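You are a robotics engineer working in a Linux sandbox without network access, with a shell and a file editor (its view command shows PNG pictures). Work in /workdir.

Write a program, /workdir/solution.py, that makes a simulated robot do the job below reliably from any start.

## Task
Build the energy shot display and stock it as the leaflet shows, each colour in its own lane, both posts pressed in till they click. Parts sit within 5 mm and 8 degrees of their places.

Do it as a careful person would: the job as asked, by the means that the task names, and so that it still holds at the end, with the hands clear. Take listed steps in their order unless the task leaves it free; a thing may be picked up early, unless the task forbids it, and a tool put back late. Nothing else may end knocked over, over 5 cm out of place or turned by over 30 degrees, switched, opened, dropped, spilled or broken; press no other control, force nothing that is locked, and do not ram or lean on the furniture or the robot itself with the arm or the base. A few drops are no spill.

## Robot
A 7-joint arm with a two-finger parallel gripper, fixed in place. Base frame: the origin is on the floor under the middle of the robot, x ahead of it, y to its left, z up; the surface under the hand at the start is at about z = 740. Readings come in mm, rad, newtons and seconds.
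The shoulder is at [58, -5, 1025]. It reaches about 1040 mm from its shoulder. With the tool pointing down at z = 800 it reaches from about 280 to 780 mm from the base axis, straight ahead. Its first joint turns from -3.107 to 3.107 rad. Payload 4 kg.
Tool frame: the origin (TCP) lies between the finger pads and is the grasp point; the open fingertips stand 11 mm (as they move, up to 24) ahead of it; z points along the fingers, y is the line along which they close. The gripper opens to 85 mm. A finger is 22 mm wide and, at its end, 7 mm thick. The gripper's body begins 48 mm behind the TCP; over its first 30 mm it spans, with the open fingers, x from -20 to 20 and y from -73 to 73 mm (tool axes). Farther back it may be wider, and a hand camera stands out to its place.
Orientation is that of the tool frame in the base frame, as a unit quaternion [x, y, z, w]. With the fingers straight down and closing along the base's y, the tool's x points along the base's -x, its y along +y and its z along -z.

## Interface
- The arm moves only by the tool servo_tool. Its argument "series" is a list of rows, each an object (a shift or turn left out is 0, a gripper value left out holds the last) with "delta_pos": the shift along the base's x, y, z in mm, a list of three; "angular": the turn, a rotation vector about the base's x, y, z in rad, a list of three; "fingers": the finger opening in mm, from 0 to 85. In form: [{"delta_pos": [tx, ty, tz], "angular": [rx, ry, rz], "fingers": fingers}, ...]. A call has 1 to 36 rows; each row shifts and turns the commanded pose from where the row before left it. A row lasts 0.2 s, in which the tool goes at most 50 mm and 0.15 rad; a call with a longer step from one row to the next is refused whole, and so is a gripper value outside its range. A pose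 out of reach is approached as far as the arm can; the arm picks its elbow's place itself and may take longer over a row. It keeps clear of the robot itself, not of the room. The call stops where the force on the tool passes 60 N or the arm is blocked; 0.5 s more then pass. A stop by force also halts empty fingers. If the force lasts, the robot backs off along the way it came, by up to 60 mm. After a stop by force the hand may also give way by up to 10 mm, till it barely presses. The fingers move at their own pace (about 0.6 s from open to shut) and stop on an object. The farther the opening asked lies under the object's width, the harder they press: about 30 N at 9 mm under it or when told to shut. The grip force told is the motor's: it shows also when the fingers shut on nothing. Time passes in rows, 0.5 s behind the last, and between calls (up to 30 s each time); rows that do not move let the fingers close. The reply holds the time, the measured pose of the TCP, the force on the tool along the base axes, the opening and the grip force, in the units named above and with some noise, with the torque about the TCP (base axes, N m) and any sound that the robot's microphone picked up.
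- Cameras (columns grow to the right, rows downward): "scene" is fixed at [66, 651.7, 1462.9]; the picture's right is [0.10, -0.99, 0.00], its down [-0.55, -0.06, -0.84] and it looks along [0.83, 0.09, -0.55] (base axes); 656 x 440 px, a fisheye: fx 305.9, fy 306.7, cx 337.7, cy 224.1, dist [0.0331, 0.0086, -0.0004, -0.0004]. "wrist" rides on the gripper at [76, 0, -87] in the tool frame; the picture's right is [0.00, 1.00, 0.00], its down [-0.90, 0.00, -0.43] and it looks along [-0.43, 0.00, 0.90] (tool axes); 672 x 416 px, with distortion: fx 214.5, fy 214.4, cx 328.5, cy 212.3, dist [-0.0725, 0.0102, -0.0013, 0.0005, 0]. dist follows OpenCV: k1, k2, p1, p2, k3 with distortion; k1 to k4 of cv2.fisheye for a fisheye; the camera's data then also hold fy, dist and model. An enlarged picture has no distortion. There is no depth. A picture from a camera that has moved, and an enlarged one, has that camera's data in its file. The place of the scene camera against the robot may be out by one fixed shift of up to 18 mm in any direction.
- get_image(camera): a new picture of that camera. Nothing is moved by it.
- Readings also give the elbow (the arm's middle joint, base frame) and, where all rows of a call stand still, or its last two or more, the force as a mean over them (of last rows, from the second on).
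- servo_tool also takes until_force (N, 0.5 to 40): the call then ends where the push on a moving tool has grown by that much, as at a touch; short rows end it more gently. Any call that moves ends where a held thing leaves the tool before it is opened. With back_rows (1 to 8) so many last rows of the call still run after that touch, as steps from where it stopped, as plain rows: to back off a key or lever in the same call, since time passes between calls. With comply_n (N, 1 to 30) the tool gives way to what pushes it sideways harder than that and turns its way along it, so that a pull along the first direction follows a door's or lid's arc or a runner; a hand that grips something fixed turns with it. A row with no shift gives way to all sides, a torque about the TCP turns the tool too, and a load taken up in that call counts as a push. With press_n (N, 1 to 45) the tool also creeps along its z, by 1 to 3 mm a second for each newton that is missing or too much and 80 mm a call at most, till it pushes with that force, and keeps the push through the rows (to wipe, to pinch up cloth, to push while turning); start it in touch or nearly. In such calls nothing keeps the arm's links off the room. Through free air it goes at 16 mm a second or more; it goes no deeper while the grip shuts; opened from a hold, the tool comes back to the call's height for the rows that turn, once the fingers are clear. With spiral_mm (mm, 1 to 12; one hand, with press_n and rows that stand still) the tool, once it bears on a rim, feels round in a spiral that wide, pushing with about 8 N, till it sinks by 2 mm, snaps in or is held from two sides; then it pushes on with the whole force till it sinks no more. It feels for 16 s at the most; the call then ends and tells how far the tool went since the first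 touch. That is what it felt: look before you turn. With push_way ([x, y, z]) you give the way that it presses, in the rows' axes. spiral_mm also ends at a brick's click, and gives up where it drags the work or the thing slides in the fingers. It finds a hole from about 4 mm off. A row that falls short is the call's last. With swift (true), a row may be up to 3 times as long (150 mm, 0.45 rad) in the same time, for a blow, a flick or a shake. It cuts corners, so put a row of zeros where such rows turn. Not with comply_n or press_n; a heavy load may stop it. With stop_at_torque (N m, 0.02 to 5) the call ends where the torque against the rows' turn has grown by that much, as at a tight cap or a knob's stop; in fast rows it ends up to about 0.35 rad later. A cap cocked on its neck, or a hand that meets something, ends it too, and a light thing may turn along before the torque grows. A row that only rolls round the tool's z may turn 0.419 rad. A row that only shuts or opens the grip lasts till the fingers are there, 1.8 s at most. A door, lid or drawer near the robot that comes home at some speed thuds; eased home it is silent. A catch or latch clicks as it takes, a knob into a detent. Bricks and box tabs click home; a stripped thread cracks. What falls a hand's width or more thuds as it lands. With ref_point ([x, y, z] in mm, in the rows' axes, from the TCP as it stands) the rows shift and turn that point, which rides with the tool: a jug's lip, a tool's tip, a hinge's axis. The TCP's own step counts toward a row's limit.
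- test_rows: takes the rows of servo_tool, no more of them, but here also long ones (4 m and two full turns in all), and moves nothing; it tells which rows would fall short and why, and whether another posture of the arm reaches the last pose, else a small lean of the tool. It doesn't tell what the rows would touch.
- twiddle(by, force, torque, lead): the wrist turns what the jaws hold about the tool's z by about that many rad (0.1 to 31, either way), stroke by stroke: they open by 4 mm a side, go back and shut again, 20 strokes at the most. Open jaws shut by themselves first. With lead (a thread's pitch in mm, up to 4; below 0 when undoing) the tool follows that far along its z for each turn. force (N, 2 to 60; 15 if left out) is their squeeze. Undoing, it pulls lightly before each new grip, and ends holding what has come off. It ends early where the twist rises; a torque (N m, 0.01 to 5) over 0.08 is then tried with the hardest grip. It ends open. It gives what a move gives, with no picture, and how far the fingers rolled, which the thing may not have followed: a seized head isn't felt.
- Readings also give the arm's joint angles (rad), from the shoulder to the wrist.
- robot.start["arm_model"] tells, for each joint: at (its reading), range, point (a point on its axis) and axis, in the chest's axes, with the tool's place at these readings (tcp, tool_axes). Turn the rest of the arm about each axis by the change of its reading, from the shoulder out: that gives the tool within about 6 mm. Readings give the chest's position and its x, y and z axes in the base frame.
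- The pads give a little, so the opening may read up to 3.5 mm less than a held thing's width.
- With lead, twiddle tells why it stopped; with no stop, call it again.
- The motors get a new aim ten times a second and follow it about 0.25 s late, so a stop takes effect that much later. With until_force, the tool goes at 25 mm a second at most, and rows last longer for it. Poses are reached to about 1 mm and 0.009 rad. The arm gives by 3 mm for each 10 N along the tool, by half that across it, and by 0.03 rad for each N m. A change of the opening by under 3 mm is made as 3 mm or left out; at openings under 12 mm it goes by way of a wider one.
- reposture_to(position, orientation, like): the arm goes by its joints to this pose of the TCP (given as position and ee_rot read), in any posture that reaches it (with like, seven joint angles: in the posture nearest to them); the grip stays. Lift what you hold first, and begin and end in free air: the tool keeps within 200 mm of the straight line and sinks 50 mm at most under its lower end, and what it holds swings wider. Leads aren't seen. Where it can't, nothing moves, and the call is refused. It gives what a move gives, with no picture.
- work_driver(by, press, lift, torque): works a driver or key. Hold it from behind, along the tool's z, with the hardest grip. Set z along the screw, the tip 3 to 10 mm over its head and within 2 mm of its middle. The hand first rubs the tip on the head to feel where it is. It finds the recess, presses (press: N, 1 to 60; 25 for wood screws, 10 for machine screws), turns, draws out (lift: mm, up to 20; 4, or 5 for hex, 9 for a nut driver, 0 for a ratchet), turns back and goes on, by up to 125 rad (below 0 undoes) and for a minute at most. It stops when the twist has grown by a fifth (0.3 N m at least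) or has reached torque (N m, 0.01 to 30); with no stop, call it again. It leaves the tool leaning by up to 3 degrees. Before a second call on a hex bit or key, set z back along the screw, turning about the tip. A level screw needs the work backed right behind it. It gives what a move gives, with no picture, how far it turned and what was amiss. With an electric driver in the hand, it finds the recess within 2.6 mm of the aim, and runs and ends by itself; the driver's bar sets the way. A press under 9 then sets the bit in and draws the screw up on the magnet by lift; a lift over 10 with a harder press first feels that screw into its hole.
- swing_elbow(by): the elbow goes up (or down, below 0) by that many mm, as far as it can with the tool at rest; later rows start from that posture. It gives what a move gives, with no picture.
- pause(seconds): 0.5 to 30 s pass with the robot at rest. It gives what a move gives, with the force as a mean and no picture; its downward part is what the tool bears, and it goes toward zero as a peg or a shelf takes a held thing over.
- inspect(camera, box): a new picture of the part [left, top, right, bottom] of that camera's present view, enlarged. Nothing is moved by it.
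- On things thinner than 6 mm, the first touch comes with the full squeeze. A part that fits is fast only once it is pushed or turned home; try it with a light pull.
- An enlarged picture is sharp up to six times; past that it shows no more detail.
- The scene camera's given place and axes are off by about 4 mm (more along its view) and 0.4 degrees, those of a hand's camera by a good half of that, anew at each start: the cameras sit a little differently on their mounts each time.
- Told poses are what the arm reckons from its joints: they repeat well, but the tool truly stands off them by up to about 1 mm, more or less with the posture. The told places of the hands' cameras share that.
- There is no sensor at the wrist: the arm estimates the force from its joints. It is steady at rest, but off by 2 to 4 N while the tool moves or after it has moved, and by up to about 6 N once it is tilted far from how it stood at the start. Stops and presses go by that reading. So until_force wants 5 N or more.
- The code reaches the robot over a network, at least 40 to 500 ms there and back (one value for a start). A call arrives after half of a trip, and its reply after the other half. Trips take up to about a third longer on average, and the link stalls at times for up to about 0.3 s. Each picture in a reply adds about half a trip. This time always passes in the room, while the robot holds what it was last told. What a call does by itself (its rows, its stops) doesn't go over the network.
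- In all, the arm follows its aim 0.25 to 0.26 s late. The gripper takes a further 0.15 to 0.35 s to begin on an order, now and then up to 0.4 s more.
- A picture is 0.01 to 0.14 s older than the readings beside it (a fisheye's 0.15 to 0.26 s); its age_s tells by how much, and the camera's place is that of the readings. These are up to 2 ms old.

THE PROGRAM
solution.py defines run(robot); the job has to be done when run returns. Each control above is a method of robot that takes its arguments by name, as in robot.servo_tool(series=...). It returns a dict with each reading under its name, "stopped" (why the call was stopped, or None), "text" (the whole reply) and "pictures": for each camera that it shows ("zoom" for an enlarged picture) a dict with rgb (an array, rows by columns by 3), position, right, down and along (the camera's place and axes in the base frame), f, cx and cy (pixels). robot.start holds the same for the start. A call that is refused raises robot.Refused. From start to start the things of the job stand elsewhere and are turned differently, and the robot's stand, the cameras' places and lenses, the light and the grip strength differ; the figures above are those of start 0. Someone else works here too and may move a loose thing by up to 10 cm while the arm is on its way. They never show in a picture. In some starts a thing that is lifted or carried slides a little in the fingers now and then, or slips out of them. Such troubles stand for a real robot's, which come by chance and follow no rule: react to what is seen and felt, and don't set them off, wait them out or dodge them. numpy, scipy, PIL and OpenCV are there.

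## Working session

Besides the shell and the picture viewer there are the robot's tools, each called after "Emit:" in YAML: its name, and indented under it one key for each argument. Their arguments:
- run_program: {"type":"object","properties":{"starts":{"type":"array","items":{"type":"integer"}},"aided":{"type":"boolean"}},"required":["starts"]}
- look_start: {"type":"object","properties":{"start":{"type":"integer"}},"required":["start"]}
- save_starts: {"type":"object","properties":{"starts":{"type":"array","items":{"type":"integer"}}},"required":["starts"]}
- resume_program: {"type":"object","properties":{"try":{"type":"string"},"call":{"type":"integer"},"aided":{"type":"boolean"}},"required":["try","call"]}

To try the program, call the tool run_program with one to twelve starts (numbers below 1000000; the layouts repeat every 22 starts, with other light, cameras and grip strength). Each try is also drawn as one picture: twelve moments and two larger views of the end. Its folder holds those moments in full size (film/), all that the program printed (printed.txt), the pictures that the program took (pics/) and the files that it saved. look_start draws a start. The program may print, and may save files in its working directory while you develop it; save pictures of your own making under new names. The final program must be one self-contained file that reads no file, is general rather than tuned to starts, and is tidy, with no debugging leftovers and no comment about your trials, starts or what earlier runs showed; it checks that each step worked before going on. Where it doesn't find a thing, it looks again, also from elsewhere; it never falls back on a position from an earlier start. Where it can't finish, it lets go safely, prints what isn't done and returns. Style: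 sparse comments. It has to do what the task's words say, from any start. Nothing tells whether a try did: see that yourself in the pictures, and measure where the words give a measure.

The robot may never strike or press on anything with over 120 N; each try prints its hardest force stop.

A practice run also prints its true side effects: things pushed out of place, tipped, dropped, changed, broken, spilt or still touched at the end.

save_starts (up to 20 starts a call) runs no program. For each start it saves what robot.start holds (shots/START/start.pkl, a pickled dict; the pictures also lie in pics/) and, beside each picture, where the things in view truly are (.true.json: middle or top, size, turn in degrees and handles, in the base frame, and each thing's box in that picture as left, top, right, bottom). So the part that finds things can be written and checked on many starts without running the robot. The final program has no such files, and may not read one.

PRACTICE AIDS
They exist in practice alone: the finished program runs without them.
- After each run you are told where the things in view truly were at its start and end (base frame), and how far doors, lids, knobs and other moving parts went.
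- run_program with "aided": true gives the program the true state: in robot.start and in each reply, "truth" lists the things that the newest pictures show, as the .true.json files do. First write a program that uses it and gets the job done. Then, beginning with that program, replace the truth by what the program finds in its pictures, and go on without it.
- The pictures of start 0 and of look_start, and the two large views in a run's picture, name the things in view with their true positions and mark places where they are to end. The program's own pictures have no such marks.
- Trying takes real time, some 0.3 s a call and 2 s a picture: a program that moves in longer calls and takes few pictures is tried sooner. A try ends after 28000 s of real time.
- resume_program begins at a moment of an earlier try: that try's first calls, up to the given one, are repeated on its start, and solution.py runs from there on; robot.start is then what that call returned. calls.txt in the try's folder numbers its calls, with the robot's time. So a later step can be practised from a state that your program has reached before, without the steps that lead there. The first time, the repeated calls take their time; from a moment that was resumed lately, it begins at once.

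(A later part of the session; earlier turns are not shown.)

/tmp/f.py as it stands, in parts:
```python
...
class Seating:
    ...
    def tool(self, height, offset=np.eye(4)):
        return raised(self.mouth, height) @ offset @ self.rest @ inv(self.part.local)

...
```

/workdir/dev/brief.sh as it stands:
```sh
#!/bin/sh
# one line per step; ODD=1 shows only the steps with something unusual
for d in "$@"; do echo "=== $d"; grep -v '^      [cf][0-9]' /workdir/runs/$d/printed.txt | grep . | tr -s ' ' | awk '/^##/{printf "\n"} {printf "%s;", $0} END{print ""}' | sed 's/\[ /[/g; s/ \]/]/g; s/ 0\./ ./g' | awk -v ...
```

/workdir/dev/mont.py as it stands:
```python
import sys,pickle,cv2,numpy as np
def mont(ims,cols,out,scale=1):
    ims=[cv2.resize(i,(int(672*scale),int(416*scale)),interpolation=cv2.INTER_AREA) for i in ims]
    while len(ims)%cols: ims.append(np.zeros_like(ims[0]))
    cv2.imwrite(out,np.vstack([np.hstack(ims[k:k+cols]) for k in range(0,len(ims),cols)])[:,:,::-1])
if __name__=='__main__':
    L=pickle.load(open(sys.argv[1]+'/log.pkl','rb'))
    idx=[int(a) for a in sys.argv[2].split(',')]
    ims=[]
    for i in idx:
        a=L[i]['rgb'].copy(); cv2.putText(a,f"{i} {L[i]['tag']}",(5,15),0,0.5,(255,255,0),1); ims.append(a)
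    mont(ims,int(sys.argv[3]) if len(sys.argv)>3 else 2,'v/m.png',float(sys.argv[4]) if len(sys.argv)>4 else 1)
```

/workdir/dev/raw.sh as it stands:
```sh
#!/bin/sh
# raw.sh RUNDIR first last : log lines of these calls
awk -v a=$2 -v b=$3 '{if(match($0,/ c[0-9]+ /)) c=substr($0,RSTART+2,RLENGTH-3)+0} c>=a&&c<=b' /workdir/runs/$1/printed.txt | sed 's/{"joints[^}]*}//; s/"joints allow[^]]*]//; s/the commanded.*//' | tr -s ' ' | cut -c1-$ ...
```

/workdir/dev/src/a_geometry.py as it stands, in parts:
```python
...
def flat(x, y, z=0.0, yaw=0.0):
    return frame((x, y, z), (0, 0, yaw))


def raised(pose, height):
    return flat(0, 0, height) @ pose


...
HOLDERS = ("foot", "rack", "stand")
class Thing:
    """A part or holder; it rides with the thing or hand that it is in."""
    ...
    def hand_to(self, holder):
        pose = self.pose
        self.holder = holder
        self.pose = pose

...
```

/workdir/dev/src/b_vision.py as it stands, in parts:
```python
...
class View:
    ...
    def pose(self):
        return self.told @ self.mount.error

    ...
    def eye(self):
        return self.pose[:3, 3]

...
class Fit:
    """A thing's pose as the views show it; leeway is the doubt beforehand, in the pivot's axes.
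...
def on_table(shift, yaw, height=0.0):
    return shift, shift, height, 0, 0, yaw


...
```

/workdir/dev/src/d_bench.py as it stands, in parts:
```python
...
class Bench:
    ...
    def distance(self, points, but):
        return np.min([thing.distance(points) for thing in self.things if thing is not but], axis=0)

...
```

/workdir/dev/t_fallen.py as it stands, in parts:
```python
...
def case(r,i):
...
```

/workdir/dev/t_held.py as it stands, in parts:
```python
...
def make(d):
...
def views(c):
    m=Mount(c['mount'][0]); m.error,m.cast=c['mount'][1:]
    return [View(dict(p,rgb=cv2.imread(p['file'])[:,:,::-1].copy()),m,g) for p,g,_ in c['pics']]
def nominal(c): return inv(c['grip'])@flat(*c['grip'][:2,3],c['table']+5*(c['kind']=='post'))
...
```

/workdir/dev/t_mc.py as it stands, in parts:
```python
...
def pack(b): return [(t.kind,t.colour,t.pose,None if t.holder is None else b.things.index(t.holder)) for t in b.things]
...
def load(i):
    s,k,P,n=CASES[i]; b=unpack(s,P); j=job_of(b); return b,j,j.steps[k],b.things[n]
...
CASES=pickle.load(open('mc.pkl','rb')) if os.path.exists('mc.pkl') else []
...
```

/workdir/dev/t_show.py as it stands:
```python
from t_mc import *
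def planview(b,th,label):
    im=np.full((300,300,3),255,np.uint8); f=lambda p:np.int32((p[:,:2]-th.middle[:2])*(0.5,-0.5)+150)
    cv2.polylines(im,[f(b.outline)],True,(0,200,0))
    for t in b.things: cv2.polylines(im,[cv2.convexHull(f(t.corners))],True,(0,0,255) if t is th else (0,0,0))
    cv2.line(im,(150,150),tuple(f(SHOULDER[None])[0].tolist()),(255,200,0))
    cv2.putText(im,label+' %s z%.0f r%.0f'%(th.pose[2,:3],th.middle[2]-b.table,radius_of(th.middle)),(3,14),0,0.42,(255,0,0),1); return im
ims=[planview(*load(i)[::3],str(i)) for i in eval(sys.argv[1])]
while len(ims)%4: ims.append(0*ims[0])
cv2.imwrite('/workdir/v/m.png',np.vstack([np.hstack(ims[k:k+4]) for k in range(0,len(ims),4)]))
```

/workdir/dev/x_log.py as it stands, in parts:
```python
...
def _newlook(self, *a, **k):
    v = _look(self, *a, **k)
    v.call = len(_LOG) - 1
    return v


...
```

Emit:
run_program:
  starts: [84,85,88,89,90,91,92,93,94,95]

```text
start 84: the program ran to its end; ended at 869 s after 415 calls; force stops 0; side effects: none; picture: runs/030_start84/film.png
truly, at the start (base frame, mm): display foot middle [518.0, -60.0, 757.0], turned -94.0 degrees; lane divider middle [520.0, 326.0, 776.0], turned 1.0 degrees; lane divider middle [520.0, 276.0, 776.0], turned 1.0 degrees; lane divider middle [521.0, 226.0, 776.0], turned 1.0 degrees; lane divider middle [522.0, 176.0, 776.0], turned 1.0 degrees; yellow panel middle [636.0, 253.0, 789.0], turned -89.0 degrees; header sign middle [309.0, -61.0, 768.0], turned -95.0 degrees; orange price tag middle [376.0, 249.0, 773.0], turned -89.0 degrees; orange shot bottle middle [517.0, -612.0, 790.0], turned 44.0 degrees; orange shot bottle middle [372.0, -268.0, 790.0], turned 167.0 degrees; orange shot bottle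 middle [764.0, -91.0, 790.0], turned -30.0 degrees; green price tag middle [412.0, 162.0, 773.0], turned -89.0 degrees; green shot bottle middle [281.0, -439.0, 790.0], turned -159.0 degrees; green shot bottle middle [372.0, -89.0, 790.0], turned 0.0 degrees; green shot bottle middle [659.0, -409.0, 790.0], turned 57.0 degrees; purple price tag middle [410.0, 338.0, 773.0], turned -89.0 degrees
truly, at the end (base frame, mm): display foot middle [518.0, -60.0, 757.0], turned -94.0 degrees; lane divider middle [507.0, -179.0, 777.0], turned -4.0 degrees; lane divider middle [512.0, -100.0, 777.0], turned -4.0 degrees; lane divider middle [517.0, -20.0, 777.0], turned -4.0 degrees; lane divider middle [522.0, 60.0, 777.0], turned -4.0 degrees; yellow panel middle [596.0, -66.0, 790.0], turned 86.0 degrees; header sign middle [607.0, -66.0, 909.0], turned -94.0 degrees; orange price tag middle [433.0, 25.0, 774.0], turned 86.0 degrees; orange shot bottle middle [474.0, 22.0, 796.0], turned 131.0 degrees; orange shot bottle middle [519.0, 19.0, 796.0], turned -62.0 degrees; orange shot bottle middle [566.0, 16.0, 796.0], turned -18.0 degrees; green price tag middle [428.0, -55.0, 774.0], turned 87.0 degrees; green shot bottle middle [559.0, -63.0, 796.0], turned -132.0 degrees; green shot bottle middle [515.0, -60.0, 796.0], turned -79.0 degrees; green shot bottle middle [469.0, -57.0, 796.0], turned 143.0 degrees; purple price tag middle [423.0, -135.0, 774.0], turned 86.0 degrees
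                                                                                                                                                                                                                                                                                                                                                                                                                                                                                                                                                                                                                                                                                                                                                                                                                                                                                                                                                                                                                                                                                                                                                                                                                                                                                                                                                                                                                                                                                                                                                                                                                                                                                                                                                                                                                                                                                                                                                                                                                                                                                                                                                                                                                                                                                                                                                                                                                                                                                                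                                                                                                  .

start 85: the program ran to its end; ended at 876 s after 411 calls; force stops 0; side effects: none; picture: runs/030_start85/film.png
truly, at the start (base frame, mm): display foot middle [283.0, 489.0, 760.0], turned -139.0 degrees; lane divider middle [134.0, 682.0, 779.0], turned 33.0 degrees; lane divider middle [161.0, 640.0, 779.0], turned 33.0 degrees; yellow panel middle [216.0, 765.0, 792.0], turned -57.0 degrees; header sign middle [123.0, 363.0, 771.0], turned -50.0 degrees; orange shot bottle middle [580.0, 306.0, 793.0], turned -89.0 degrees; orange shot bottle middle [518.0, 548.0, 793.0], turned -97.0 degrees; orange shot bottle middle [523.0, 52.0, 793.0], turned -131.0 degrees; green price tag middle [76.0, 569.0, 776.0], turned -57.0 degrees; green shot bottle middle [487.0, 327.0, 793.0], turned -140.0 degrees; green shot bottle middle [424.0, 209.0, 793.0], turned 116.0 degrees; green shot bottle middle [321.0, 130.0, 793.0], turned -67.0 degrees; purple shot bottle middle [777.0, 193.0, 793.0], turned 133.0 degrees; purple shot bottle middle [589.0, 160.0, 793.0], turned -180.0 degrees; purple shot bottle middle [472.0, 422.0, 793.0], turned 74.0 degrees; sign post middle [452.0, 141.0, 827.0], turned 127.0 degrees
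truly, at the end (base frame, mm): display foot middle [283.0, 489.0, 760.0], turned -139.0 degrees; lane divider middle [190.0, 414.0, 780.0], turned 131.0 degrees; lane divider middle [250.0, 466.0, 780.0], turned 131.0 degrees; lane divider middle [310.0, 518.0, 780.0], turned 131.0 degrees; lane divider middle [372.0, 571.0, 780.0], turned 131.0 degrees; yellow panel middle [334.0, 430.0, 793.0], turned 41.0 degrees; header sign middle [341.0, 422.0, 913.0], turned -139.0 degrees; orange price tag middle [284.0, 609.0, 777.0], turned 41.0 degrees; orange shot bottle middle [371.0, 510.0, 799.0], turned -33.0 degrees; orange shot bottle middle [311.0, 579.0, 799.0], turned -161.0 degrees; orange shot bottle middle [341.0, 545.0, 799.0], turned -90.0 degrees; green price tag middle [224.0, 557.0, 777.0], turned 41.0 degrees; green shot bottle middle [251.0, 527.0, 799.0], turned -98.0 degrees; green shot bottle middle [310.0, 457.0, 799.0], turned 143.0 degrees; green shot bottle middle [281.0, 493.0, 799.0], turned -56.0 degrees; purple price tag middle [164.0, 505.0, 777.0], turned -139.0 degrees
                                                                                                                                                                                                                                                                                                                                                                                                                                                                                                                                                                                                                                                                                                                                                                                                                                                                                                                                                                                                                                                                                                                                                                                                                                                                                                                                 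                                                                                                                                                                                                                                                                                                                                                                                                                                                                                                                                                                                                                                                                                                                                                                                                                                                                                                                                                                                                                                                                                                                                                                                                                                                                 .

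start 88: the program ran to its end; ended at 1153 s after 433 calls; force stops 0; side effects: none; picture: runs/030_start88/film.png
truly, at the start (base frame, mm): display foot middle [493.0, 165.0, 754.0], turned -91.0 degrees; lane divider middle [443.0, 554.0, 773.0], turned -6.0 degrees; lane divider middle [438.0, 504.0, 773.0], turned -6.0 degrees; lane divider middle [433.0, 455.0, 773.0], turned -6.0 degrees; lane divider middle [428.0, 405.0, 773.0], turned -6.0 degrees; yellow panel middle [550.0, 468.0, 786.0], turned -96.0 degrees; header sign middle [326.0, 149.0, 765.0], turned 98.0 degrees; orange price tag middle [291.0, 494.0, 770.0], turned -96.0 degrees; orange shot bottle middle [438.0, -329.0, 787.0], turned -22.0 degrees; orange shot bottle middle [334.0, -264.0, 787.0], turned 1.0 degrees; orange shot bottle middle [611.0, -347.0, 787.0], turned -1.0 degrees; green price tag middle [317.0, 403.0, 770.0], turned -96.0 degrees; green shot bottle middle [674.0, -100.0, 787.0], turned -159.0 degrees; green shot bottle middle [709.0, 104.0, 787.0], turned -75.0 degrees; green shot bottle middle [314.0, -201.0, 787.0], turned -2.0 degrees; purple price tag middle [335.0, 578.0, 770.0], turned -96.0 degrees
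truly, at the end (base frame, mm): display foot middle [493.0, 165.0, 754.0], turned -91.0 degrees; lane divider middle [487.0, 45.0, 774.0], turned -1.0 degrees; lane divider middle [489.0, 126.0, 774.0], turned -1.0 degrees; lane divider middle [491.0, 206.0, 774.0], turned -1.0 degrees; lane divider middle [492.0, 285.0, 774.0], turned -1.0 degrees; yellow panel middle [570.0, 164.0, 787.0], turned -91.0 degrees; header sign middle [582.0, 163.0, 906.0], turned 88.0 degrees; orange price tag middle [405.0, 248.0, 771.0], turned 89.0 degrees; orange shot bottle middle [537.0, 244.0, 793.0], turned -38.0 degrees; orange shot bottle middle [492.0, 245.0, 793.0], turned 165.0 degrees; orange shot bottle middle [445.0, 246.0, 793.0], turned 13.0 degrees; green price tag middle [403.0, 167.0, 771.0], turned 89.0 degrees; green shot bottle middle [536.0, 164.0, 793.0], turned -115.0 degrees; green shot bottle middle [444.0, 167.0, 793.0], turned -47.0 degrees; green shot bottle middle [490.0, 165.0, 793.0], turned 116.0 degrees; purple price tag middle [401.0, 87.0, 771.0], turned 89.0 degrees
                                                                                                                                                                                                                                                                                                                                                                                                                                                                                                                                                                                                                                                                                                                                                                                                                                                                                                                                                                                                                                                                                                                                                                                                                                                                                                                                            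                                                                                                                                                                                                                                                                                                                                                                                                                                                                                                                                                                                                                                                                                                                                                                                                                                                                                                                                                                                                                                                                                                                                                                                                                                                      .

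start 89: the program ran to its end; ended at 934 s after 406 calls; force stops 0; side effects: none; picture: runs/030_start89/film.png
truly, at the start (base frame, mm): display foot middle [417.0, 511.0, 750.0], turned 120.0 degrees; lane divider middle [64.0, 755.0, 769.0], turned 39.0 degrees; lane divider middle [96.0, 716.0, 769.0], turned 39.0 degrees; lane divider middle [127.0, 677.0, 769.0], turned 39.0 degrees; lane divider middle [159.0, 638.0, 769.0], turned 39.0 degrees; yellow panel middle [201.0, 769.0, 782.0], turned -51.0 degrees; header sign middle [308.0, 366.0, 761.0], turned 133.0 degrees; orange price tag middle [-1.0, 605.0, 766.0], turned -51.0 degrees; orange shot bottle middle [432.0, 129.0, 783.0], turned -70.0 degrees; orange shot bottle middle [720.0, 136.0, 783.0], turned -126.0 degrees; orange shot bottle middle [573.0, 314.0, 783.0], turned 102.0 degrees; green price tag middle [82.0, 559.0, 766.0], turned -51.0 degrees; green shot bottle middle [557.0, 215.0, 783.0], turned -40.0 degrees; green shot bottle middle [491.0, 279.0, 783.0], turned -83.0 degrees; green shot bottle middle [592.0, 58.0, 783.0], turned 18.0 degrees; purple price tag middle [-29.0, 696.0, 766.0], turned -51.0 degrees
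truly, at the end (base frame, mm): display foot middle [417.0, 511.0, 750.0], turned 120.0 degrees; lane divider middle [360.0, 616.0, 770.0], turned 30.0 degrees; lane divider middle [400.0, 547.0, 770.0], turned 30.0 degrees; lane divider middle [441.0, 479.0, 770.0], turned 30.0 degrees; lane divider middle [481.0, 410.0, 770.0], turned 30.0 degrees; yellow panel middle [350.0, 472.0, 783.0], turned 120.0 degrees; header sign middle [341.0, 467.0, 902.0], turned 120.0 degrees; orange price tag middle [536.0, 488.0, 767.0], turned -60.0 degrees; orange shot bottle middle [461.0, 444.0, 789.0], turned 35.0 degrees; orange shot bottle middle [500.0, 467.0, 789.0], turned -96.0 degrees; orange shot bottle middle [422.0, 421.0, 789.0], turned 57.0 degrees; green price tag middle [495.0, 557.0, 767.0], turned -60.0 degrees; green shot bottle middle [461.0, 537.0, 789.0], turned 66.0 degrees; green shot bottle middle [421.0, 513.0, 789.0], turned 38.0 degrees; green shot bottle middle [381.0, 490.0, 789.0], turned -11.0 degrees; purple price tag middle [455.0, 626.0, 767.0], turned -60.0 degrees
                                                                                                                                                                                                                                                                                                                                                                                                                                                                                                                                                                                                                                                                                                                                                                                                                                                                                                                                                                                                                                                                                                                                                                                                                                                                                                                                          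                                                                                                                                                                                                                                                                                                                                                                                                                                                                                                                                                                                                                                                                                                                                                                                                                                                                                                                                                                                                                                                                                                                                                                                                                                                        .

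start 90: the program ran to its end; ended at 944 s after 405 calls; force stops 0; side effects: none; picture: runs/030_start90/film.png
truly, at the start (base frame, mm): display foot middle [427.0, 307.0, 751.0], turned -48.0 degrees; lane divider middle [153.0, 610.0, 770.0], turned 57.0 degrees; lane divider middle [195.0, 583.0, 770.0], turned 57.0 degrees; lane divider middle [237.0, 556.0, 770.0], turned 57.0 degrees; lane divider middle [279.0, 528.0, 770.0], turned 57.0 degrees; yellow panel middle [279.0, 666.0, 783.0], turned -33.0 degrees; header sign middle [307.0, 164.0, 762.0], turned -50.0 degrees; orange price tag middle [137.0, 448.0, 767.0], turned -33.0 degrees; orange shot bottle middle [835.0, 53.0, 784.0], turned -56.0 degrees; orange shot bottle middle [540.0, 148.0, 784.0], turned -142.0 degrees; orange shot bottle middle [613.0, 389.0, 784.0], turned -174.0 degrees; green price tag middle [230.0, 429.0, 767.0], turned -33.0 degrees; green shot bottle middle [461.0, 58.0, 784.0], turned 176.0 degrees; green shot bottle middle [740.0, 5.0, 784.0], turned -104.0 degrees; green shot bottle middle [636.0, 184.0, 784.0], turned 82.0 degrees; purple price tag middle [82.0, 525.0, 767.0], turned -33.0 degrees
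truly, at the end (base frame, mm): display foot middle [427.0, 307.0, 751.0], turned -48.0 degrees; lane divider middle [504.0, 216.0, 771.0], turned 42.0 degrees; lane divider middle [451.0, 275.0, 771.0], turned 42.0 degrees; lane divider middle [398.0, 335.0, 771.0], turned 42.0 degrees; lane divider middle [344.0, 394.0, 771.0], turned 42.0 degrees; yellow panel middle [485.0, 360.0, 784.0], turned -48.0 degrees; header sign middle [492.0, 366.0, 903.0], turned -48.0 degrees; orange price tag middle [307.0, 306.0, 768.0], turned 132.0 degrees; orange shot bottle middle [337.0, 334.0, 790.0], turned 14.0 degrees; orange shot bottle middle [371.0, 365.0, 790.0], turned -25.0 degrees; orange shot bottle middle [405.0, 395.0, 790.0], turned 153.0 degrees; green price tag middle [360.0, 247.0, 768.0], turned 132.0 degrees; green shot bottle middle [424.0, 304.0, 790.0], turned 112.0 degrees; green shot bottle middle [390.0, 274.0, 790.0], turned -104.0 degrees; green shot bottle middle [459.0, 336.0, 790.0], turned 78.0 degrees; purple price tag middle [414.0, 187.0, 768.0], turned 132.0 degrees
                                                                                                                                                                                                                                                                                                                                                                                                                                                                                                                                                                                                                                                                                                                                                                                                                                                                                                                                                                                                                                                                                                                                                                                                                                                                                                                                       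                                                                                                                                                                                                                                                                                                                                                                                                                                                                                                                                                                                                                                                                                                                                                                                                                                                                                                                                                                                                                                                                                                                                                                                                                                                           .

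start 91: the program ran to its end; ended at 220 s after 97 calls; force stops 0; side effects: none; picture: runs/030_start91/film.png
truly, at the start (base frame, mm): display foot middle [426.0, 320.0, 745.0], turned -43.0 degrees; lane divider middle [85.0, 644.0, 764.0], turned 51.0 degrees; lane divider middle [124.0, 612.0, 764.0], turned 51.0 degrees; lane divider middle [162.0, 581.0, 764.0], turned 51.0 degrees; lane divider middle [201.0, 549.0, 764.0], turned 51.0 degrees; yellow panel middle [216.0, 686.0, 777.0], turned -39.0 degrees; header sign middle [256.0, 217.0, 756.0], turned 118.0 degrees; orange price tag middle [51.0, 484.0, 761.0], turned -39.0 degrees; orange shot bottle middle [497.0, -4.0, 778.0], turned -10.0 degrees; orange shot bottle middle [766.0, 261.0, 778.0], turned -104.0 degrees; orange shot bottle middle [647.0, 411.0, 778.0], turned 96.0 degrees; green price tag middle [142.0, 456.0, 761.0], turned -39.0 degrees; green shot bottle middle [551.0, -122.0, 778.0], turned -72.0 degrees; green shot bottle middle [631.0, 246.0, 778.0], turned -133.0 degrees; green shot bottle middle [759.0, 150.0, 778.0], turned -104.0 degrees; purple price tag middle [5.0, 567.0, 761.0], turned -39.0 degrees
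truly, at the end (base frame, mm): display foot middle [426.0, 320.0, 745.0], turned -43.0 degrees; lane divider middle [85.0, 644.0, 764.0], turned 51.0 degrees; lane divider middle [124.0, 612.0, 764.0], turned 51.0 degrees; lane divider middle [244.0, 487.0, 744.0], turned 51.0 degrees; lane divider middle [335.0, 399.0, 765.0], turned 47.0 degrees; yellow panel middle [479.0, 378.0, 778.0], turned -43.0 degrees; header sign middle [256.0, 217.0, 756.0], turned 118.0 degrees; orange price tag middle [51.0, 484.0, 761.0], turned -39.0 degrees; orange shot bottle middle [497.0, -4.0, 778.0], turned -10.0 degrees; orange shot bottle middle [647.0, 411.0, 778.0], turned 96.0 degrees; green price tag middle [142.0, 456.0, 761.0], turned -39.0 degrees; green shot bottle middle [551.0, -122.0, 778.0], turned -72.0 degrees; green shot bottle middle [631.0, 246.0, 778.0], turned -133.0 degrees; green shot bottle middle [759.0, 150.0, 778.0], turned -104.0 degrees; purple price tag middle [5.0, 567.0, 761.0], turned -39.0 degrees; purple shot bottle middle [570.0, 54.0, 778.0], turned -44.0 degrees
                                                                                                                                                                                                                                                                                                                                                                                                                                                                                                                                                                                                                                                                                                                                                                                                                                                                                                                                                                                                                                                                                                                                                                                                                                                                                                                                          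                                                                                                                                                                                                                                                                                                                                                                                                                                                                                                                                                                                                                                                                                                                                                                                                                                                                                                                                                                                                                                                                                                                                                                                                                                                        .

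start 92: the program ran to its end; ended at 884 s after 413 calls; force stops 0; side effects: none; picture: runs/030_start92/film.png
truly, at the start (base frame, mm): display foot middle [391.0, 399.0, 750.0], turned -51.0 degrees; lane divider middle [139.0, 720.0, 769.0], turned 42.0 degrees; lane divider middle [173.0, 683.0, 769.0], turned 42.0 degrees; lane divider middle [207.0, 646.0, 769.0], turned 42.0 degrees; lane divider middle [240.0, 609.0, 769.0], turned 42.0 degrees; yellow panel middle [275.0, 742.0, 782.0], turned -48.0 degrees; header sign middle [221.0, 263.0, 761.0], turned -48.0 degrees; orange price tag middle [83.0, 566.0, 766.0], turned -48.0 degrees; orange shot bottle middle [486.0, 76.0, 783.0], turned -131.0 degrees; orange shot bottle middle [568.0, 31.0, 783.0], turned -16.0 degrees; orange shot bottle middle [739.0, 22.0, 783.0], turned -65.0 degrees; green price tag middle [168.0, 525.0, 766.0], turned -48.0 degrees; green shot bottle middle [742.0, 380.0, 783.0], turned 96.0 degrees; green shot bottle middle [549.0, 488.0, 783.0], turned -30.0 degrees; green shot bottle middle [410.0, 192.0, 783.0], turned 170.0 degrees; purple price tag middle [49.0, 655.0, 766.0], turned -48.0 degrees
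truly, at the end (base frame, mm): display foot middle [391.0, 399.0, 750.0], turned -51.0 degrees; lane divider middle [463.0, 302.0, 770.0], turned 39.0 degrees; lane divider middle [414.0, 365.0, 770.0], turned 39.0 degrees; lane divider middle [363.0, 428.0, 770.0], turned 39.0 degrees; lane divider middle [313.0, 490.0, 770.0], turned 39.0 degrees; yellow panel middle [452.0, 447.0, 783.0], turned 129.0 degrees; header sign middle [460.0, 454.0, 902.0], turned -51.0 degrees; orange price tag middle [271.0, 404.0, 767.0], turned 129.0 degrees; orange shot bottle middle [338.0, 459.0, 789.0], turned 43.0 degrees; orange shot bottle middle [374.0, 487.0, 789.0], turned -22.0 degrees; orange shot bottle middle [302.0, 430.0, 789.0], turned -42.0 degrees; green price tag middle [321.0, 342.0, 767.0], turned 129.0 degrees; green shot bottle middle [353.0, 367.0, 789.0], turned 135.0 degrees; green shot bottle middle [424.0, 425.0, 789.0], turned -6.0 degrees; green shot bottle middle [388.0, 396.0, 789.0], turned -106.0 degrees; purple price tag middle [372.0, 279.0, 767.0], turned 129.0 degrees
                                                                                                                                                                                                                                                                                                                                                                                                                                                                                                                                                                                                                                                                                                                                                                                                                                                                                                                                                                                                                                                                                                                                                                                                                                                                                                                                       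                                                                                                                                                                                                                                                                                                                                                                                                                                                                                                                                                                                                                                                                                                                                                                                                                                                                                                                                                                                                                                                                                                                                                                                                                                                           .

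start 93: the program ran to its end; ended at 725 s after 318 calls; force stops 0; side effects: none; picture: runs/030_start93/film.png
truly, at the start (base frame, mm): display foot middle [500.0, 115.0, 763.0], turned -173.0 degrees; lane divider middle [490.0, 563.0, 782.0], turned 6.0 degrees; lane divider middle [495.0, 513.0, 782.0], turned 6.0 degrees; lane divider middle [500.0, 464.0, 782.0], turned 6.0 degrees; lane divider middle [505.0, 414.0, 782.0], turned 6.0 degrees; yellow panel middle [612.0, 500.0, 795.0], turned -84.0 degrees; header sign middle [315.0, 126.0, 774.0], turned -83.0 degrees; orange price tag middle [353.0, 474.0, 779.0], turned -84.0 degrees; orange shot bottle middle [619.0, -238.0, 796.0], turned -111.0 degrees; orange shot bottle middle [323.0, -92.0, 796.0], turned -12.0 degrees; orange shot bottle middle [399.0, -155.0, 796.0], turned 115.0 degrees; green price tag middle [397.0, 390.0, 779.0], turned -84.0 degrees; green shot bottle middle [389.0, -87.0, 796.0], turned 177.0 degrees; green shot bottle middle [626.0, -33.0, 796.0], turned 24.0 degrees; green shot bottle middle [720.0, -29.0, 796.0], turned -139.0 degrees; purple price tag middle [379.0, 565.0, 779.0], turned -84.0 degrees
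truly, at the end (base frame, mm): display foot middle [500.0, 115.0, 763.0], turned -173.0 degrees; lane divider middle [380.0, 106.0, 783.0], turned 97.0 degrees; lane divider middle [460.0, 115.0, 783.0], turned 97.0 degrees; lane divider middle [539.0, 124.0, 783.0], turned 96.0 degrees; lane divider middle [619.0, 133.0, 783.0], turned 97.0 degrees; yellow panel middle [509.0, 37.0, 796.0], turned 7.0 degrees; header sign middle [315.0, 126.0, 774.0], turned -83.0 degrees; orange price tag middle [569.0, 214.0, 780.0], turned 7.0 degrees; orange shot bottle middle [574.0, 175.0, 802.0], turned -60.0 degrees; orange shot bottle middle [580.0, 129.0, 802.0], turned 10.0 degrees; orange shot bottle middle [585.0, 83.0, 802.0], turned -163.0 degrees; green price tag middle [473.0, 266.0, 751.0], turned -26.0 degrees; green shot bottle middle [500.0, 119.0, 802.0], turned -116.0 degrees; green shot bottle middle [506.0, 74.0, 802.0], turned 90.0 degrees; green shot bottle middle [494.0, 165.0, 802.0], turned -87.0 degrees; purple price tag middle [379.0, 565.0, 779.0], turned -84.0 degrees
                                                                                                                                                                                                                                                                                                                                                                                                                                                                                                                                                                                                                                                                                                                                                                                                                                                                                                                                                                                                                                                                                                                                                                                                                                                                                                                                            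                                                                                                                                                                                                                                                                                                                                                                                                                                                                                                                                                                                                                                                                                                                                                                                                                                                                                                                                                                                                                                                                                                                                                                                                                                                      .

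start 94: the program ran to its end; ended at 889 s after 432 calls; force stops 0; side effects: none; picture: runs/030_start94/film.png
truly, at the start (base frame, mm): display foot middle [646.0, 48.0, 757.0], turned 5.0 degrees; lane divider middle [468.0, 452.0, 776.0], turned -4.0 degrees; lane divider middle [464.0, 403.0, 776.0], turned -4.0 degrees; lane divider middle [460.0, 353.0, 776.0], turned -4.0 degrees; lane divider middle [456.0, 303.0, 776.0], turned -4.0 degrees; yellow panel middle [577.0, 369.0, 789.0], turned -94.0 degrees; header sign middle [308.0, 8.0, 768.0], turned -87.0 degrees; orange price tag middle [318.0, 389.0, 773.0], turned -94.0 degrees; orange shot bottle middle [449.0, 179.0, 790.0], turned 22.0 degrees; orange shot bottle middle [565.0, -199.0, 790.0], turned -37.0 degrees; orange shot bottle middle [532.0, -365.0, 790.0], turned -61.0 degrees; green price tag middle [346.0, 298.0, 773.0], turned -94.0 degrees; green shot bottle middle [731.0, -178.0, 790.0], turned 121.0 degrees; green shot bottle middle [425.0, -24.0, 790.0], turned -124.0 degrees; green shot bottle middle [456.0, -415.0, 790.0], turned 6.0 degrees; purple price tag middle [359.0, 474.0, 773.0], turned -94.0 degrees
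truly, at the end (base frame, mm): display foot middle [646.0, 48.0, 757.0], turned 5.0 degrees; lane divider middle [767.0, 54.0, 777.0], turned -85.0 degrees; lane divider middle [687.0, 47.0, 777.0], turned -85.0 degrees; lane divider middle [607.0, 40.0, 777.0], turned -85.0 degrees; lane divider middle [527.0, 34.0, 777.0], turned -85.0 degrees; yellow panel middle [640.0, 127.0, 790.0], turned -175.0 degrees; header sign middle [640.0, 135.0, 909.0], turned -175.0 degrees; orange price tag middle [575.0, -49.0, 774.0], turned -175.0 degrees; orange shot bottle middle [568.0, 36.0, 796.0], turned -3.0 degrees; orange shot bottle middle [563.0, 83.0, 796.0], turned 28.0 degrees; orange shot bottle middle [571.0, -10.0, 796.0], turned -56.0 degrees; green price tag middle [654.0, -42.0, 774.0], turned -175.0 degrees; green shot bottle middle [651.0, -2.0, 796.0], turned -159.0 degrees; green shot bottle middle [646.0, 44.0, 796.0], turned -42.0 degrees; green shot bottle middle [643.0, 89.0, 796.0], turned -5.0 degrees; purple price tag middle [734.0, -36.0, 774.0], turned -175.0 degrees
                                                                                                                                                                                                                                                                                                                                                                                                                                                                                                                                                                                                                                                                                                                                                                                                                                                                                                                                                                                                                                                                                                                                                                                                                                                                                                                                           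                                                                                                                                                                                                                                                                                                                                                                                                                                                                                                                                                                                                                                                                                                                                                                                                                                                                                                                                                                                                                                                                                                                                                                                                                                                       .

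start 95: the program ran to its end; ended at 860 s after 412 calls; force stops 0; side effects: none; picture: runs/030_start95/film.png
truly, at the start (base frame, mm): display foot middle [508.0, 32.0, 760.0], turned 91.0 degrees; lane divider middle [513.0, 421.0, 779.0], turned -12.0 degrees; lane divider middle [502.0, 372.0, 779.0], turned -12.0 degrees; lane divider middle [491.0, 324.0, 779.0], turned -12.0 degrees; lane divider middle [481.0, 275.0, 779.0], turned -12.0 degrees; yellow panel middle [609.0, 323.0, 792.0], turned -102.0 degrees; header sign middle [334.0, -5.0, 771.0], turned -96.0 degrees; orange price tag middle [355.0, 379.0, 776.0], turned -102.0 degrees; orange shot bottle middle [268.0, -125.0, 793.0], turned 100.0 degrees; orange shot bottle middle [381.0, -181.0, 793.0], turned -26.0 degrees; orange shot bottle middle [691.0, -436.0, 793.0], turned -123.0 degrees; green price tag middle [370.0, 286.0, 776.0], turned -102.0 degrees; green shot bottle middle [659.0, -133.0, 793.0], turned -116.0 degrees; green shot bottle middle [501.0, -171.0, 793.0], turned -130.0 degrees; green shot bottle middle [690.0, -354.0, 793.0], turned -106.0 degrees; purple price tag middle [408.0, 458.0, 776.0], turned -102.0 degrees
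truly, at the end (base frame, mm): display foot middle [508.0, 32.0, 760.0], turned 91.0 degrees; lane divider middle [510.0, 153.0, 780.0], turned 1.0 degrees; lane divider middle [512.0, 72.0, 780.0], turned 1.0 degrees; lane divider middle [513.0, -8.0, 780.0], turned 1.0 degrees; lane divider middle [515.0, -87.0, 780.0], turned 1.0 degrees; yellow panel middle [430.0, 31.0, 793.0], turned -89.0 degrees; header sign middle [420.0, 31.0, 912.0], turned -89.0 degrees; orange price tag middle [600.0, -45.0, 777.0], turned -89.0 degrees; orange shot bottle middle [513.0, -47.0, 799.0], turned 45.0 degrees; orange shot bottle middle [468.0, -48.0, 799.0], turned -40.0 degrees; orange shot bottle middle [559.0, -46.0, 799.0], turned -77.0 degrees; green price tag middle [598.0, 35.0, 777.0], turned -89.0 degrees; green shot bottle middle [467.0, 31.0, 799.0], turned -128.0 degrees; green shot bottle middle [512.0, 33.0, 799.0], turned -24.0 degrees; green shot bottle middle [558.0, 33.0, 799.0], turned -45.0 degrees; purple price tag middle [597.0, 115.0, 777.0], turned -89.0 degrees
                                                                                                                                                                                                                                                                                                                                                                                                                                                                                                                                                                                                                                                                                                                                                                                                                                                                                                                                                                                                                                                                                                                                                                                                                                                                                                                                                    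                                                                                                                                                                                                                                                                                                                                                                                                                                                                                                                                                                                                                                                                                                                                                                                                                                                                                                                                                                                                                                                                                                                                                                                                                                              .
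```

```bash
cd /workdir/dev; ODD=1 W=700 ./brief.sh $(cd ../runs; ls -d 030*) | grep -v '^## c[0-9]* red header.*built' | grep -E '===|looking|down.*down' ; cat ../runs/030*/printed.txt | grep -c "leant on"
cat > t_add.py <<'E'
"""add real drop cases to mc.pkl: t_add.py RUN:START#i ..."""
from t_mc import *
import t_fallen
for a in sys.argv[1:]:
    r,i=a.split('#'); c,V,b,th,T=t_fallen.case(r,int(i)); th.pose=c['found']
    for t in b.things:
        for h in b.things:
            if t is not th and h.kind in HOLDERS and t.kind not in HOLDERS and h.distance(t.pose[None,:3,3])<0: t.hand_to(h)
    CASES.append((int(r.split(':')[1])%22+22,sum(t.holder is b.foot for t in b.things),pack(b),b.things.index(th))); print(a,len(CASES)-1)
pickle.dump(CASES,open('mc.pkl','wb'))
E
python3 t_add.py 030:91#0 030:93#0; python3 t_show.py 801,802
```

```text
=== 030_start84
## c351 grey post; st .87; po .80; st .96; fo .68; po .47; down [0.4 -0.1 7.5]; touch -7.6; fo .65; po .48 d1.5; down [-0.2 .1 -20.7]; press True; REVIEW c384 black foot; fo .89; at [518. -61. 757.] [0. . 1.];
=== 030_start85
=== 030_start88
## c349 grey post; st .58; po .79; st .39; st .36 d1.9; st .30 d2.1; st .20;grey post: the stand clings to it; looking again; SETDOWN c368 [0. . 1. 739.3]; REVIEW c374 grey post; st .59 d4.9; po .84; at [394. -216. 815.] [0. . 1.]; po .77; fo .65; po .60; down [-0.3 -0.6 -20.4]; press True; REVIEW c402 black foot; fo .98; at [494. 165. 753.] [0. . 1.];
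=== 030_start89
=== 030_start90
=== 030_start91
## c78 white divider; ra .95; di 1.00;white divider: it slipped out of the fingers; looking again; REVIEW c88 white divider; fo .90; ra .87; di .18 d1.4; FALLEN0 white divider .79/0.98 .78/0.98 .68/0.77;Traceback (most recent call last):; File "solution.py", line 1857, in run; _run(_Rec(robot)); ~~~~^^^^^^^^^^^^^; File "solution.py", line 1757, in run; job.work(); ~~~~~~~~^^; File "solution.py", line 1745, in work; self.fill(self.steps[0]); ~~~~~~~~~^^^^^^^^^^^^^^^; File "solution.py", line 1814, in new; r = old(self, *a, **k); File "solution.py", line 1719, in fill; self.bench.review(parts[0]); ~~~~~~~~~~~~~~~~~^^^^^^^^^^; File "solution.py", line 1814, in new; r = old(self, *a, **k); File 
=== 030_start92
=== 030_start93
## c300 green tag; ra .94; ta .95;green tag: it slipped out of the fingers; looking again; REVIEW c309 green tag; fo .93; ra .88; ta .14 d3.4; FALLEN0 green tag .81/0.79 .75/0.80 .75/0.80;Traceback (most recent call last):; File "solution.py", line 1857, in run; _run(_Rec(robot)); ~~~~^^^^^^^^^^^^^; File "solution.py", line 1757, in run; job.work(); ~~~~~~~~^^; File "solution.py", line 1745, in work; self.fill(self.steps[0]); ~~~~~~~~~^^^^^^^^^^^^^^^; File "solution.py", line 1814, in new; r = old(self, *a, **k); File "solution.py", line 1719, in fill; self.bench.review(parts[0]); ~~~~~~~~~~~~~~~~~^^^^^^^^^^; File "solution.py", line 1814, in new; r = old(self, *a, **k); File "solution.py", 
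=== 030_start94
## c350 grey post; st .84; po .80; st .53 d1.7; fo .70; po .47; down [0.6 .4 -16.9]; REVIEW c371 black foot; fo .89; at [646. 47. 756.] [0. . 1.]; touch -3.9; fo .48; po .28; down [-0. .5 -20.6]; press True; REVIEW c394 black foot; fo .95; at [646. 47. 756.] [0. . 1.];
=== 030_start95
## c202 green bottle; bo .79; fo .94; bo .39; down [0.2 .2 -18.1]; touch -4.1; fo .97; bo .68; down [0.5 .5 -22.1];
0Traceback (most recent call last):
  File "/workdir/dev/t_add.py", line 5, in <module>
    r,i=a.split('#'); c,V,b,th,T=t_fallen.case(r,int(i)); th.pose=c['found']
                                 ~~~~~~~~~~~~~^^^^^^^^^^
  File "/workdir/dev/t_fallen.py", line 13, in case
    c=pickle.load(open(replay.rundir(r)+'/fallen.pkl','rb'))[i]; L=replay.load(r)
      ~~~~~~~~~~~~~~~~~~~~~~~~~~~~~~~~~~~~~~~~~~~~~~~~~~~~~~^^^
IndexError: list index out of range
Traceback (most recent call last):
  File "/workdir/dev/t_show.py", line 8, in <module>
    ims=[planview(*load(i)[::3],str(i)) for i in eval(sys.argv[1])]
                   ~~~~^^^
  File "/workdir/dev/t_mc.py", line 51, in load
    s,k,P,n=CASES[i]; b=unpack(s,P); j=job_of(b); return b,j,j.steps[k],b.things[n]
            ~~~~~^^^
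IndexError: list index out of range
```

View /workdir/v/m.png

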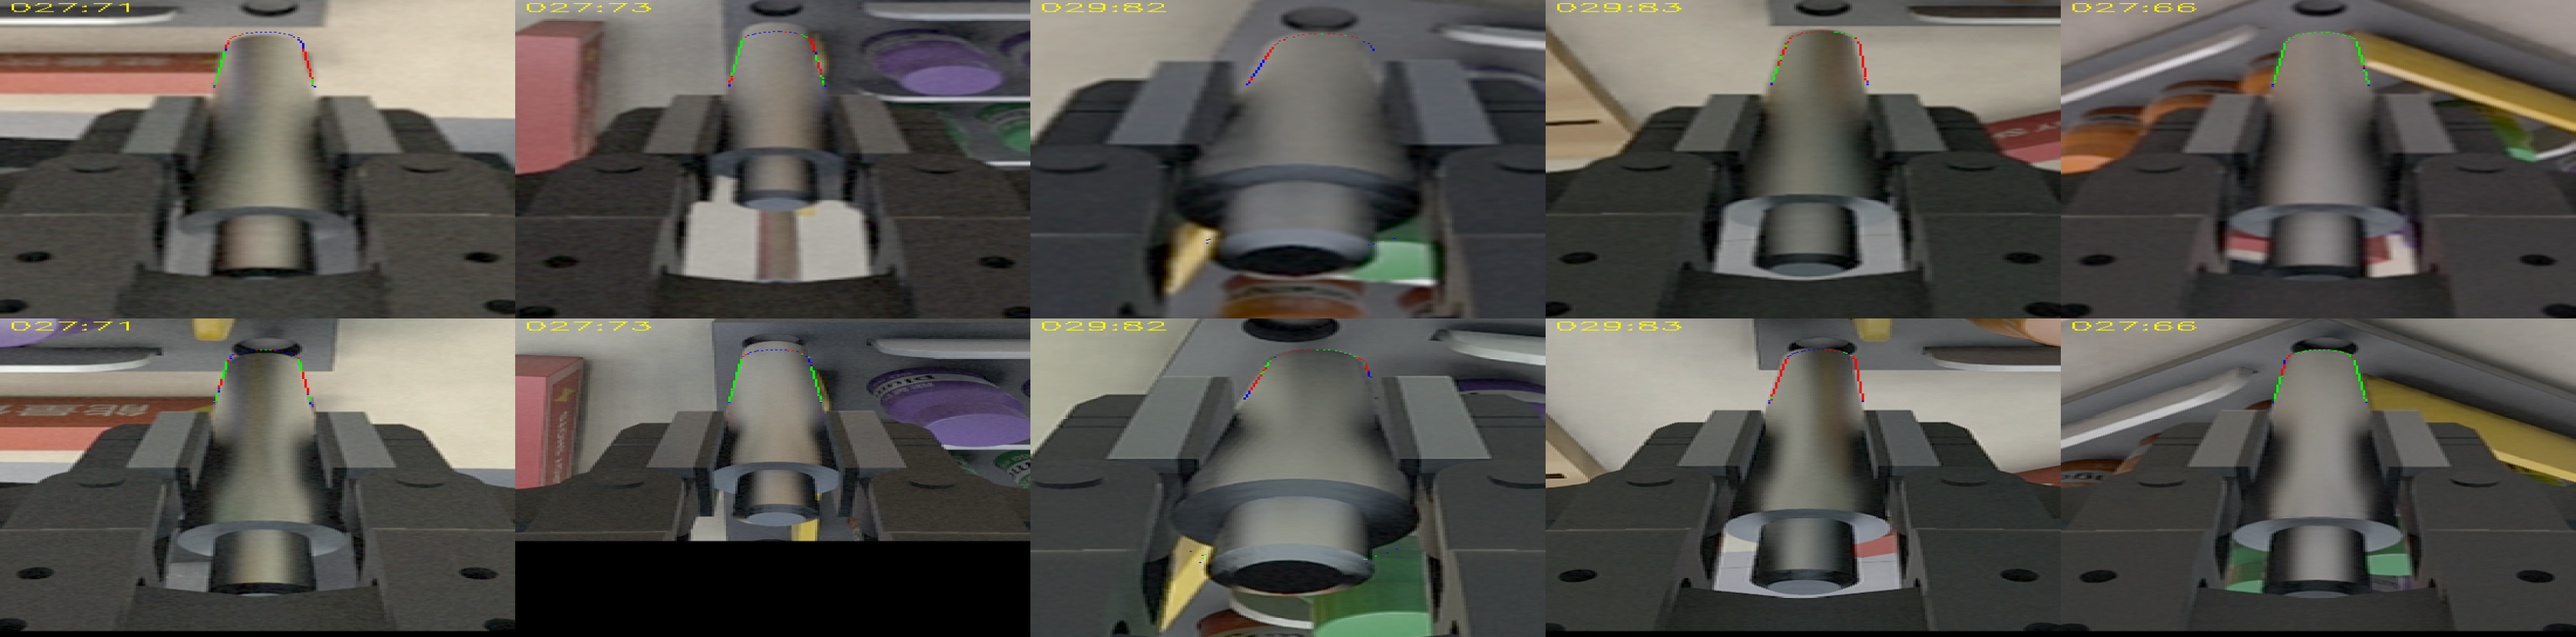

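```bash
cd /workdir/dev; for s in 91 93; do grep -B3 'Error' ../runs/030_start$s/printed.txt | tail -4 | cut -c1-150; done; ./raw.sh 030_start88 352 372 | grep -v 'grey post n' | cut -c1-150
```

```text
  File "solution.py", line 1838, in find_fallen
    _CASES.append(dict(calls=[(v.call, v.gap) for v in views], mount=(m.told, m.error, m.cast), thing=(thing.kind, thing.colour, thing.pose), middle=m
                                       ^^^^^
AttributeError: 'View' object has no attribute 'gap'
  File "solution.py", line 1838, in find_fallen
    _CASES.append(dict(calls=[(v.call, v.gap) for v in views], mount=(m.told, m.error, m.cast), thing=(thing.kind, thing.colour, thing.pose), middle=m
                                       ^^^^^
AttributeError: 'View' object has no attribute 'gap'
 f130 c352 wood stand n 368 sup 0.58 [ 0.73 -0.16 0. ] [ 0. 0. -0.22]
 st 0.58
 po 0.79
 c353 953s servo 3 [578.3, -207.8, 928.6] F [-0.4, -2.4, -0.3] g 36.4 0.2 
 c354 958s servo 18 {'until_force': 10} [578.4, -207.9, 850.9] F [-1.4, 1.0, -0.6] g 36.4 0.0 
 c355 960s servo 3 [578.5, -207.9, 851.1] F [-1.6, 0.8, -0.4] g 15.6 30.8 
 c356 964s servo 14 [576.5, -208.2, 881.3] F [-2.6, -0.6, -3.0] g 15.6 30.6 
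 f132 c357 wood stand n 91 sup 0.39 [-0.73 0.86 0. ] [ 0. 0. -0.26]
 st 0.39
 c358 968s servo 12 {'until_force': 8} [575.7, -208.2, 857.4] F [-2.0, -0.8, -1.3] g 15.6 30.9 stopped in row 11: FORCE 
 c359 972s servo 15 [574.0, -208.4, 880.5] F [-3.1, 0.5, -2.0] g 15.6 30.8 
 f133 c360 wood stand n 90 sup 0.36 [-1.21 1.49 0. ] [0. 0. 0.21]
 st 0.36 d1.9
 c361 976s servo 12 {'until_force': 8} [572.9, -208.3, 857.4] F [-2.7, -1.3, -0.3] g 15.6 30.6 stopped in row 11: FORCE 
 c362 980s servo 15 [578.5, -207.9, 880.7] F [-1.3, -1.1, -1.8] g 15.6 30.6 
 f134 c363 wood stand n 92 sup 0.30 [-1.63 1.28 0. ] [0. 0. 0.14]
 st 0.30 d2.1
 c364 984s servo 12 {'until_force': 8} [578.8, -208.0, 857.5] F [-0.9, -2.0, -1.1] g 15.6 31.4 stopped in row 11: FORCE 
 c365 989s servo 16 [570.4, -208.4, 879.9] F [-1.5, -0.8, -2.3] g 15.6 30.5 
 f135 c366 wood stand n 88 sup 0.20 [-0.66 0.71 0. ] [ 0. 0. -0.18]
 st 0.20
 c367 993s servo 12 {'until_force': 8} [571.1, -208.4, 857.5] F [-0.6, -0.3, -0.1] g 15.6 30.8 stopped in row 11: FORCE 
grey post: the stand clings to it; looking again
 SETDOWN c368 [ 0. 0. 1. 739.3]
 c368 995s servo 4 [570.6, -208.8, 896.6] F [-0.3, -1.2, -2.9] g 15.6 30.7 
 c369 998s servo 11 [392.8, -214.8, 877.9] F [-0.3, -1.2, -1.0] g 15.6 30.8 
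 c371 1004s servo 20 {'until_force': 6} [391.1, -214.3, 852.1] F [-1.6, 0.3, -2.2] g 15.6 31.6 stopped in row 16: FORCE 
 c372 1006s servo 3 [391.1, -214.3, 852.1] F [-1.7, 0.1, -2.4] g 30.4 0.1 
```

```bash
cd /workdir/dev; sed -i 's/^    v.call = len(_LOG) - 1/    v.call, v.gap = len(_LOG) - 1, self.gap/' x_log.py; python3 replay.py 030:88 c352,c357 2 0.8; grep -h -A1 'wood stand n' ../runs/02[79]*/printed.txt ../runs/030*/printed.txt | grep 'wood stand n' | awk '$6<200{printf "%s/%s ",$6,$8}'
```

```text
92/0.82 76/0.85 73/0.85 92/0.61 98/0.79 81/0.65 91/0.79 75/0.77 92/0.70 118/0.79 100/0.44 91/0.65 91/0.69 92/0.60 117/0.76 48/0.75 47/0.86 137/1.00 72/0.96 75/0.69 91/0.39 90/0.36 92/0.30 88/0.20 75/0.91 74/0.88 91/0.50 86/0.53 92/0.68 
```

View /workdir/v/m.png

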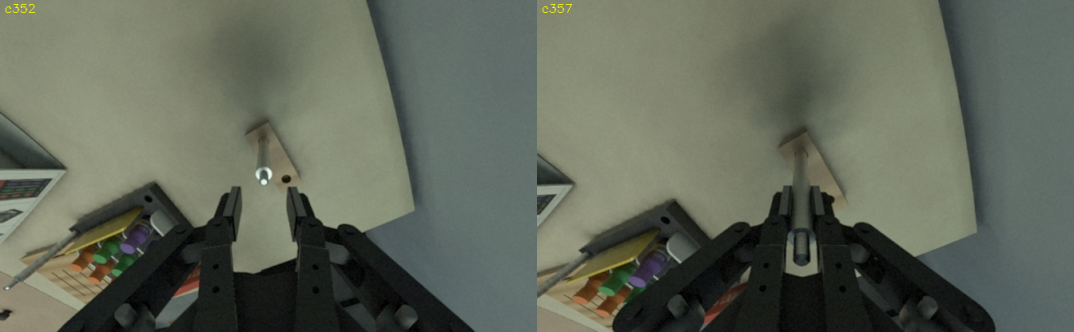

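```bash
cd /workdir/dev; timeout 400 python3 t_held.py; cat > t_x.py <<'E'
from t_held import *
H=[c for c in pickle.load(open('held.pkl','rb')) if c['kind']=='post'][1::2]+[c for c in make('/workdir/runs/026_start59') if c['kind']=='post'][1:]
def one(c):
    L=replay.load(c['run']); k=c['pics'][0][2]; P=[i for i in range(k-1,k-12,-1) if L[i][2]['pictures']][:2]
    d=dict(c,pics=[(list(L[i][2]['pictures'].values())[0],g,i) for i,g in zip(P,(15.6,36))]); v,v0=views(d)
    st=Thing('stand','wood',np.eye(4)); post=Thing('post','grey',c['grip']@nominal(c))
    st.pose=max((Fit([v0],st,[post],on_table(2,0.1),(8,5,3,1.5),flat(*c['grip'][:2,3],c['table'],y)@flat(40,0)) for y in np.arange(0,6.28,0.15)),key=lambda f:f.support).pose
    post.pose=v.tool@nominal(c)
    if c['run']=='026:59': st.pose=raised(v.tool@inv(c['grip'])@st.pose,-30)
    return '%s %.2f/%.2f'%(c['run'][4:],*[Fit([v],st,[post],(2,2,2,0.03,0.03,0.03),(4,2.5,1.5),raised(st.pose,h)).support for h in (0,28)])
print('; '.join(mp.Pool(2).map(one,H)))
E
timeout 170 python3 t_x.py
```

```text
66 0.88/0.55; 67 0.83/0.51; 68 0.86/0.49; 69 0.62/0.48; 71 0.78/0.31; 72 0.65/0.58; 73 0.77/0.51; 74 0.77/0.51; 75 0.74/0.55; 76 0.78/0.36; 77 0.42/0.38; 78 0.63/0.45; 79 0.74/0.53; 80 0.62/0.49; 81 0.76/0.30; 82 0.79/0.56; 83 0.84/0.63; 84 0.97/0.28; 85 0.67/0.37; 88 0.38/0.36; 89 0.90/0.57; 90 0.87/0.54; 92 0.58/0.46; 94 0.55/0.52; 95 0.64/0.47; 59 0.16/0.16
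```

```bash
cd /workdir/dev; sed -i 's/(2,2,2,0.03,0.03,0.03),(4,2.5,1.5)/on_table(0.7,0.01),(2,1.5)/' t_x.py; timeout 170 python3 t_x.py
```

```text
66 0.84/0.47; 67 0.85/0.53; 68 0.81/0.46; 69 0.63/0.42; 71 0.77/0.33; 72 0.56/0.58; 73 0.82/0.48; 74 0.78/0.51; 75 0.64/0.34; 76 0.77/0.35; 77 0.23/0.24; 78 0.59/0.42; 79 0.72/0.51; 80 0.57/0.49; 81 0.70/0.29; 82 0.82/0.56; 83 0.86/0.53; 84 0.97/0.20; 85 0.68/0.35; 88 0.40/0.23; 89 0.89/0.57; 90 0.88/0.52; 92 0.39/0.23; 94 0.47/0.50; 95 0.61/0.48; 59 0.17/0.10
```

```bash
cd /workdir/dev; sed -i 's/on_table(0.7,0.01),(2,1.5)/on_table(2,0.03),(4,2.5,1.5)/; s/for h in (0,28)/for h in (0,48)/' t_x.py; timeout 170 python3 t_x.py;  python3 - <<'E'
from t_held import *
c=[c for c in make('/workdir/runs/026_start59') if c['kind']=='post'][1]; print([p[2] for p in c['pics']])
E
```

```text
66 0.84/0.48; 67 0.83/0.35; 68 0.85/0.45; 69 0.65/0.45; 71 0.78/0.31; 72 0.66/0.54; 73 0.71/0.41; 74 0.77/0.32; 75 0.73/0.34; 76 0.77/0.14; 77 0.40/0.25; 78 0.64/0.31; 79 0.67/0.48; 80 0.59/0.55; 81 0.75/0.13; 82 0.73/0.49; 83 0.86/0.58; 84 0.96/0.13; 85 0.69/0.24; 88 0.39/0.16; 89 0.90/0.32; 90 0.87/0.36; 92 0.56/0.28; 94 0.52/0.47; 95 0.66/0.47; 59 0.16/0.17
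[338, 341]
```

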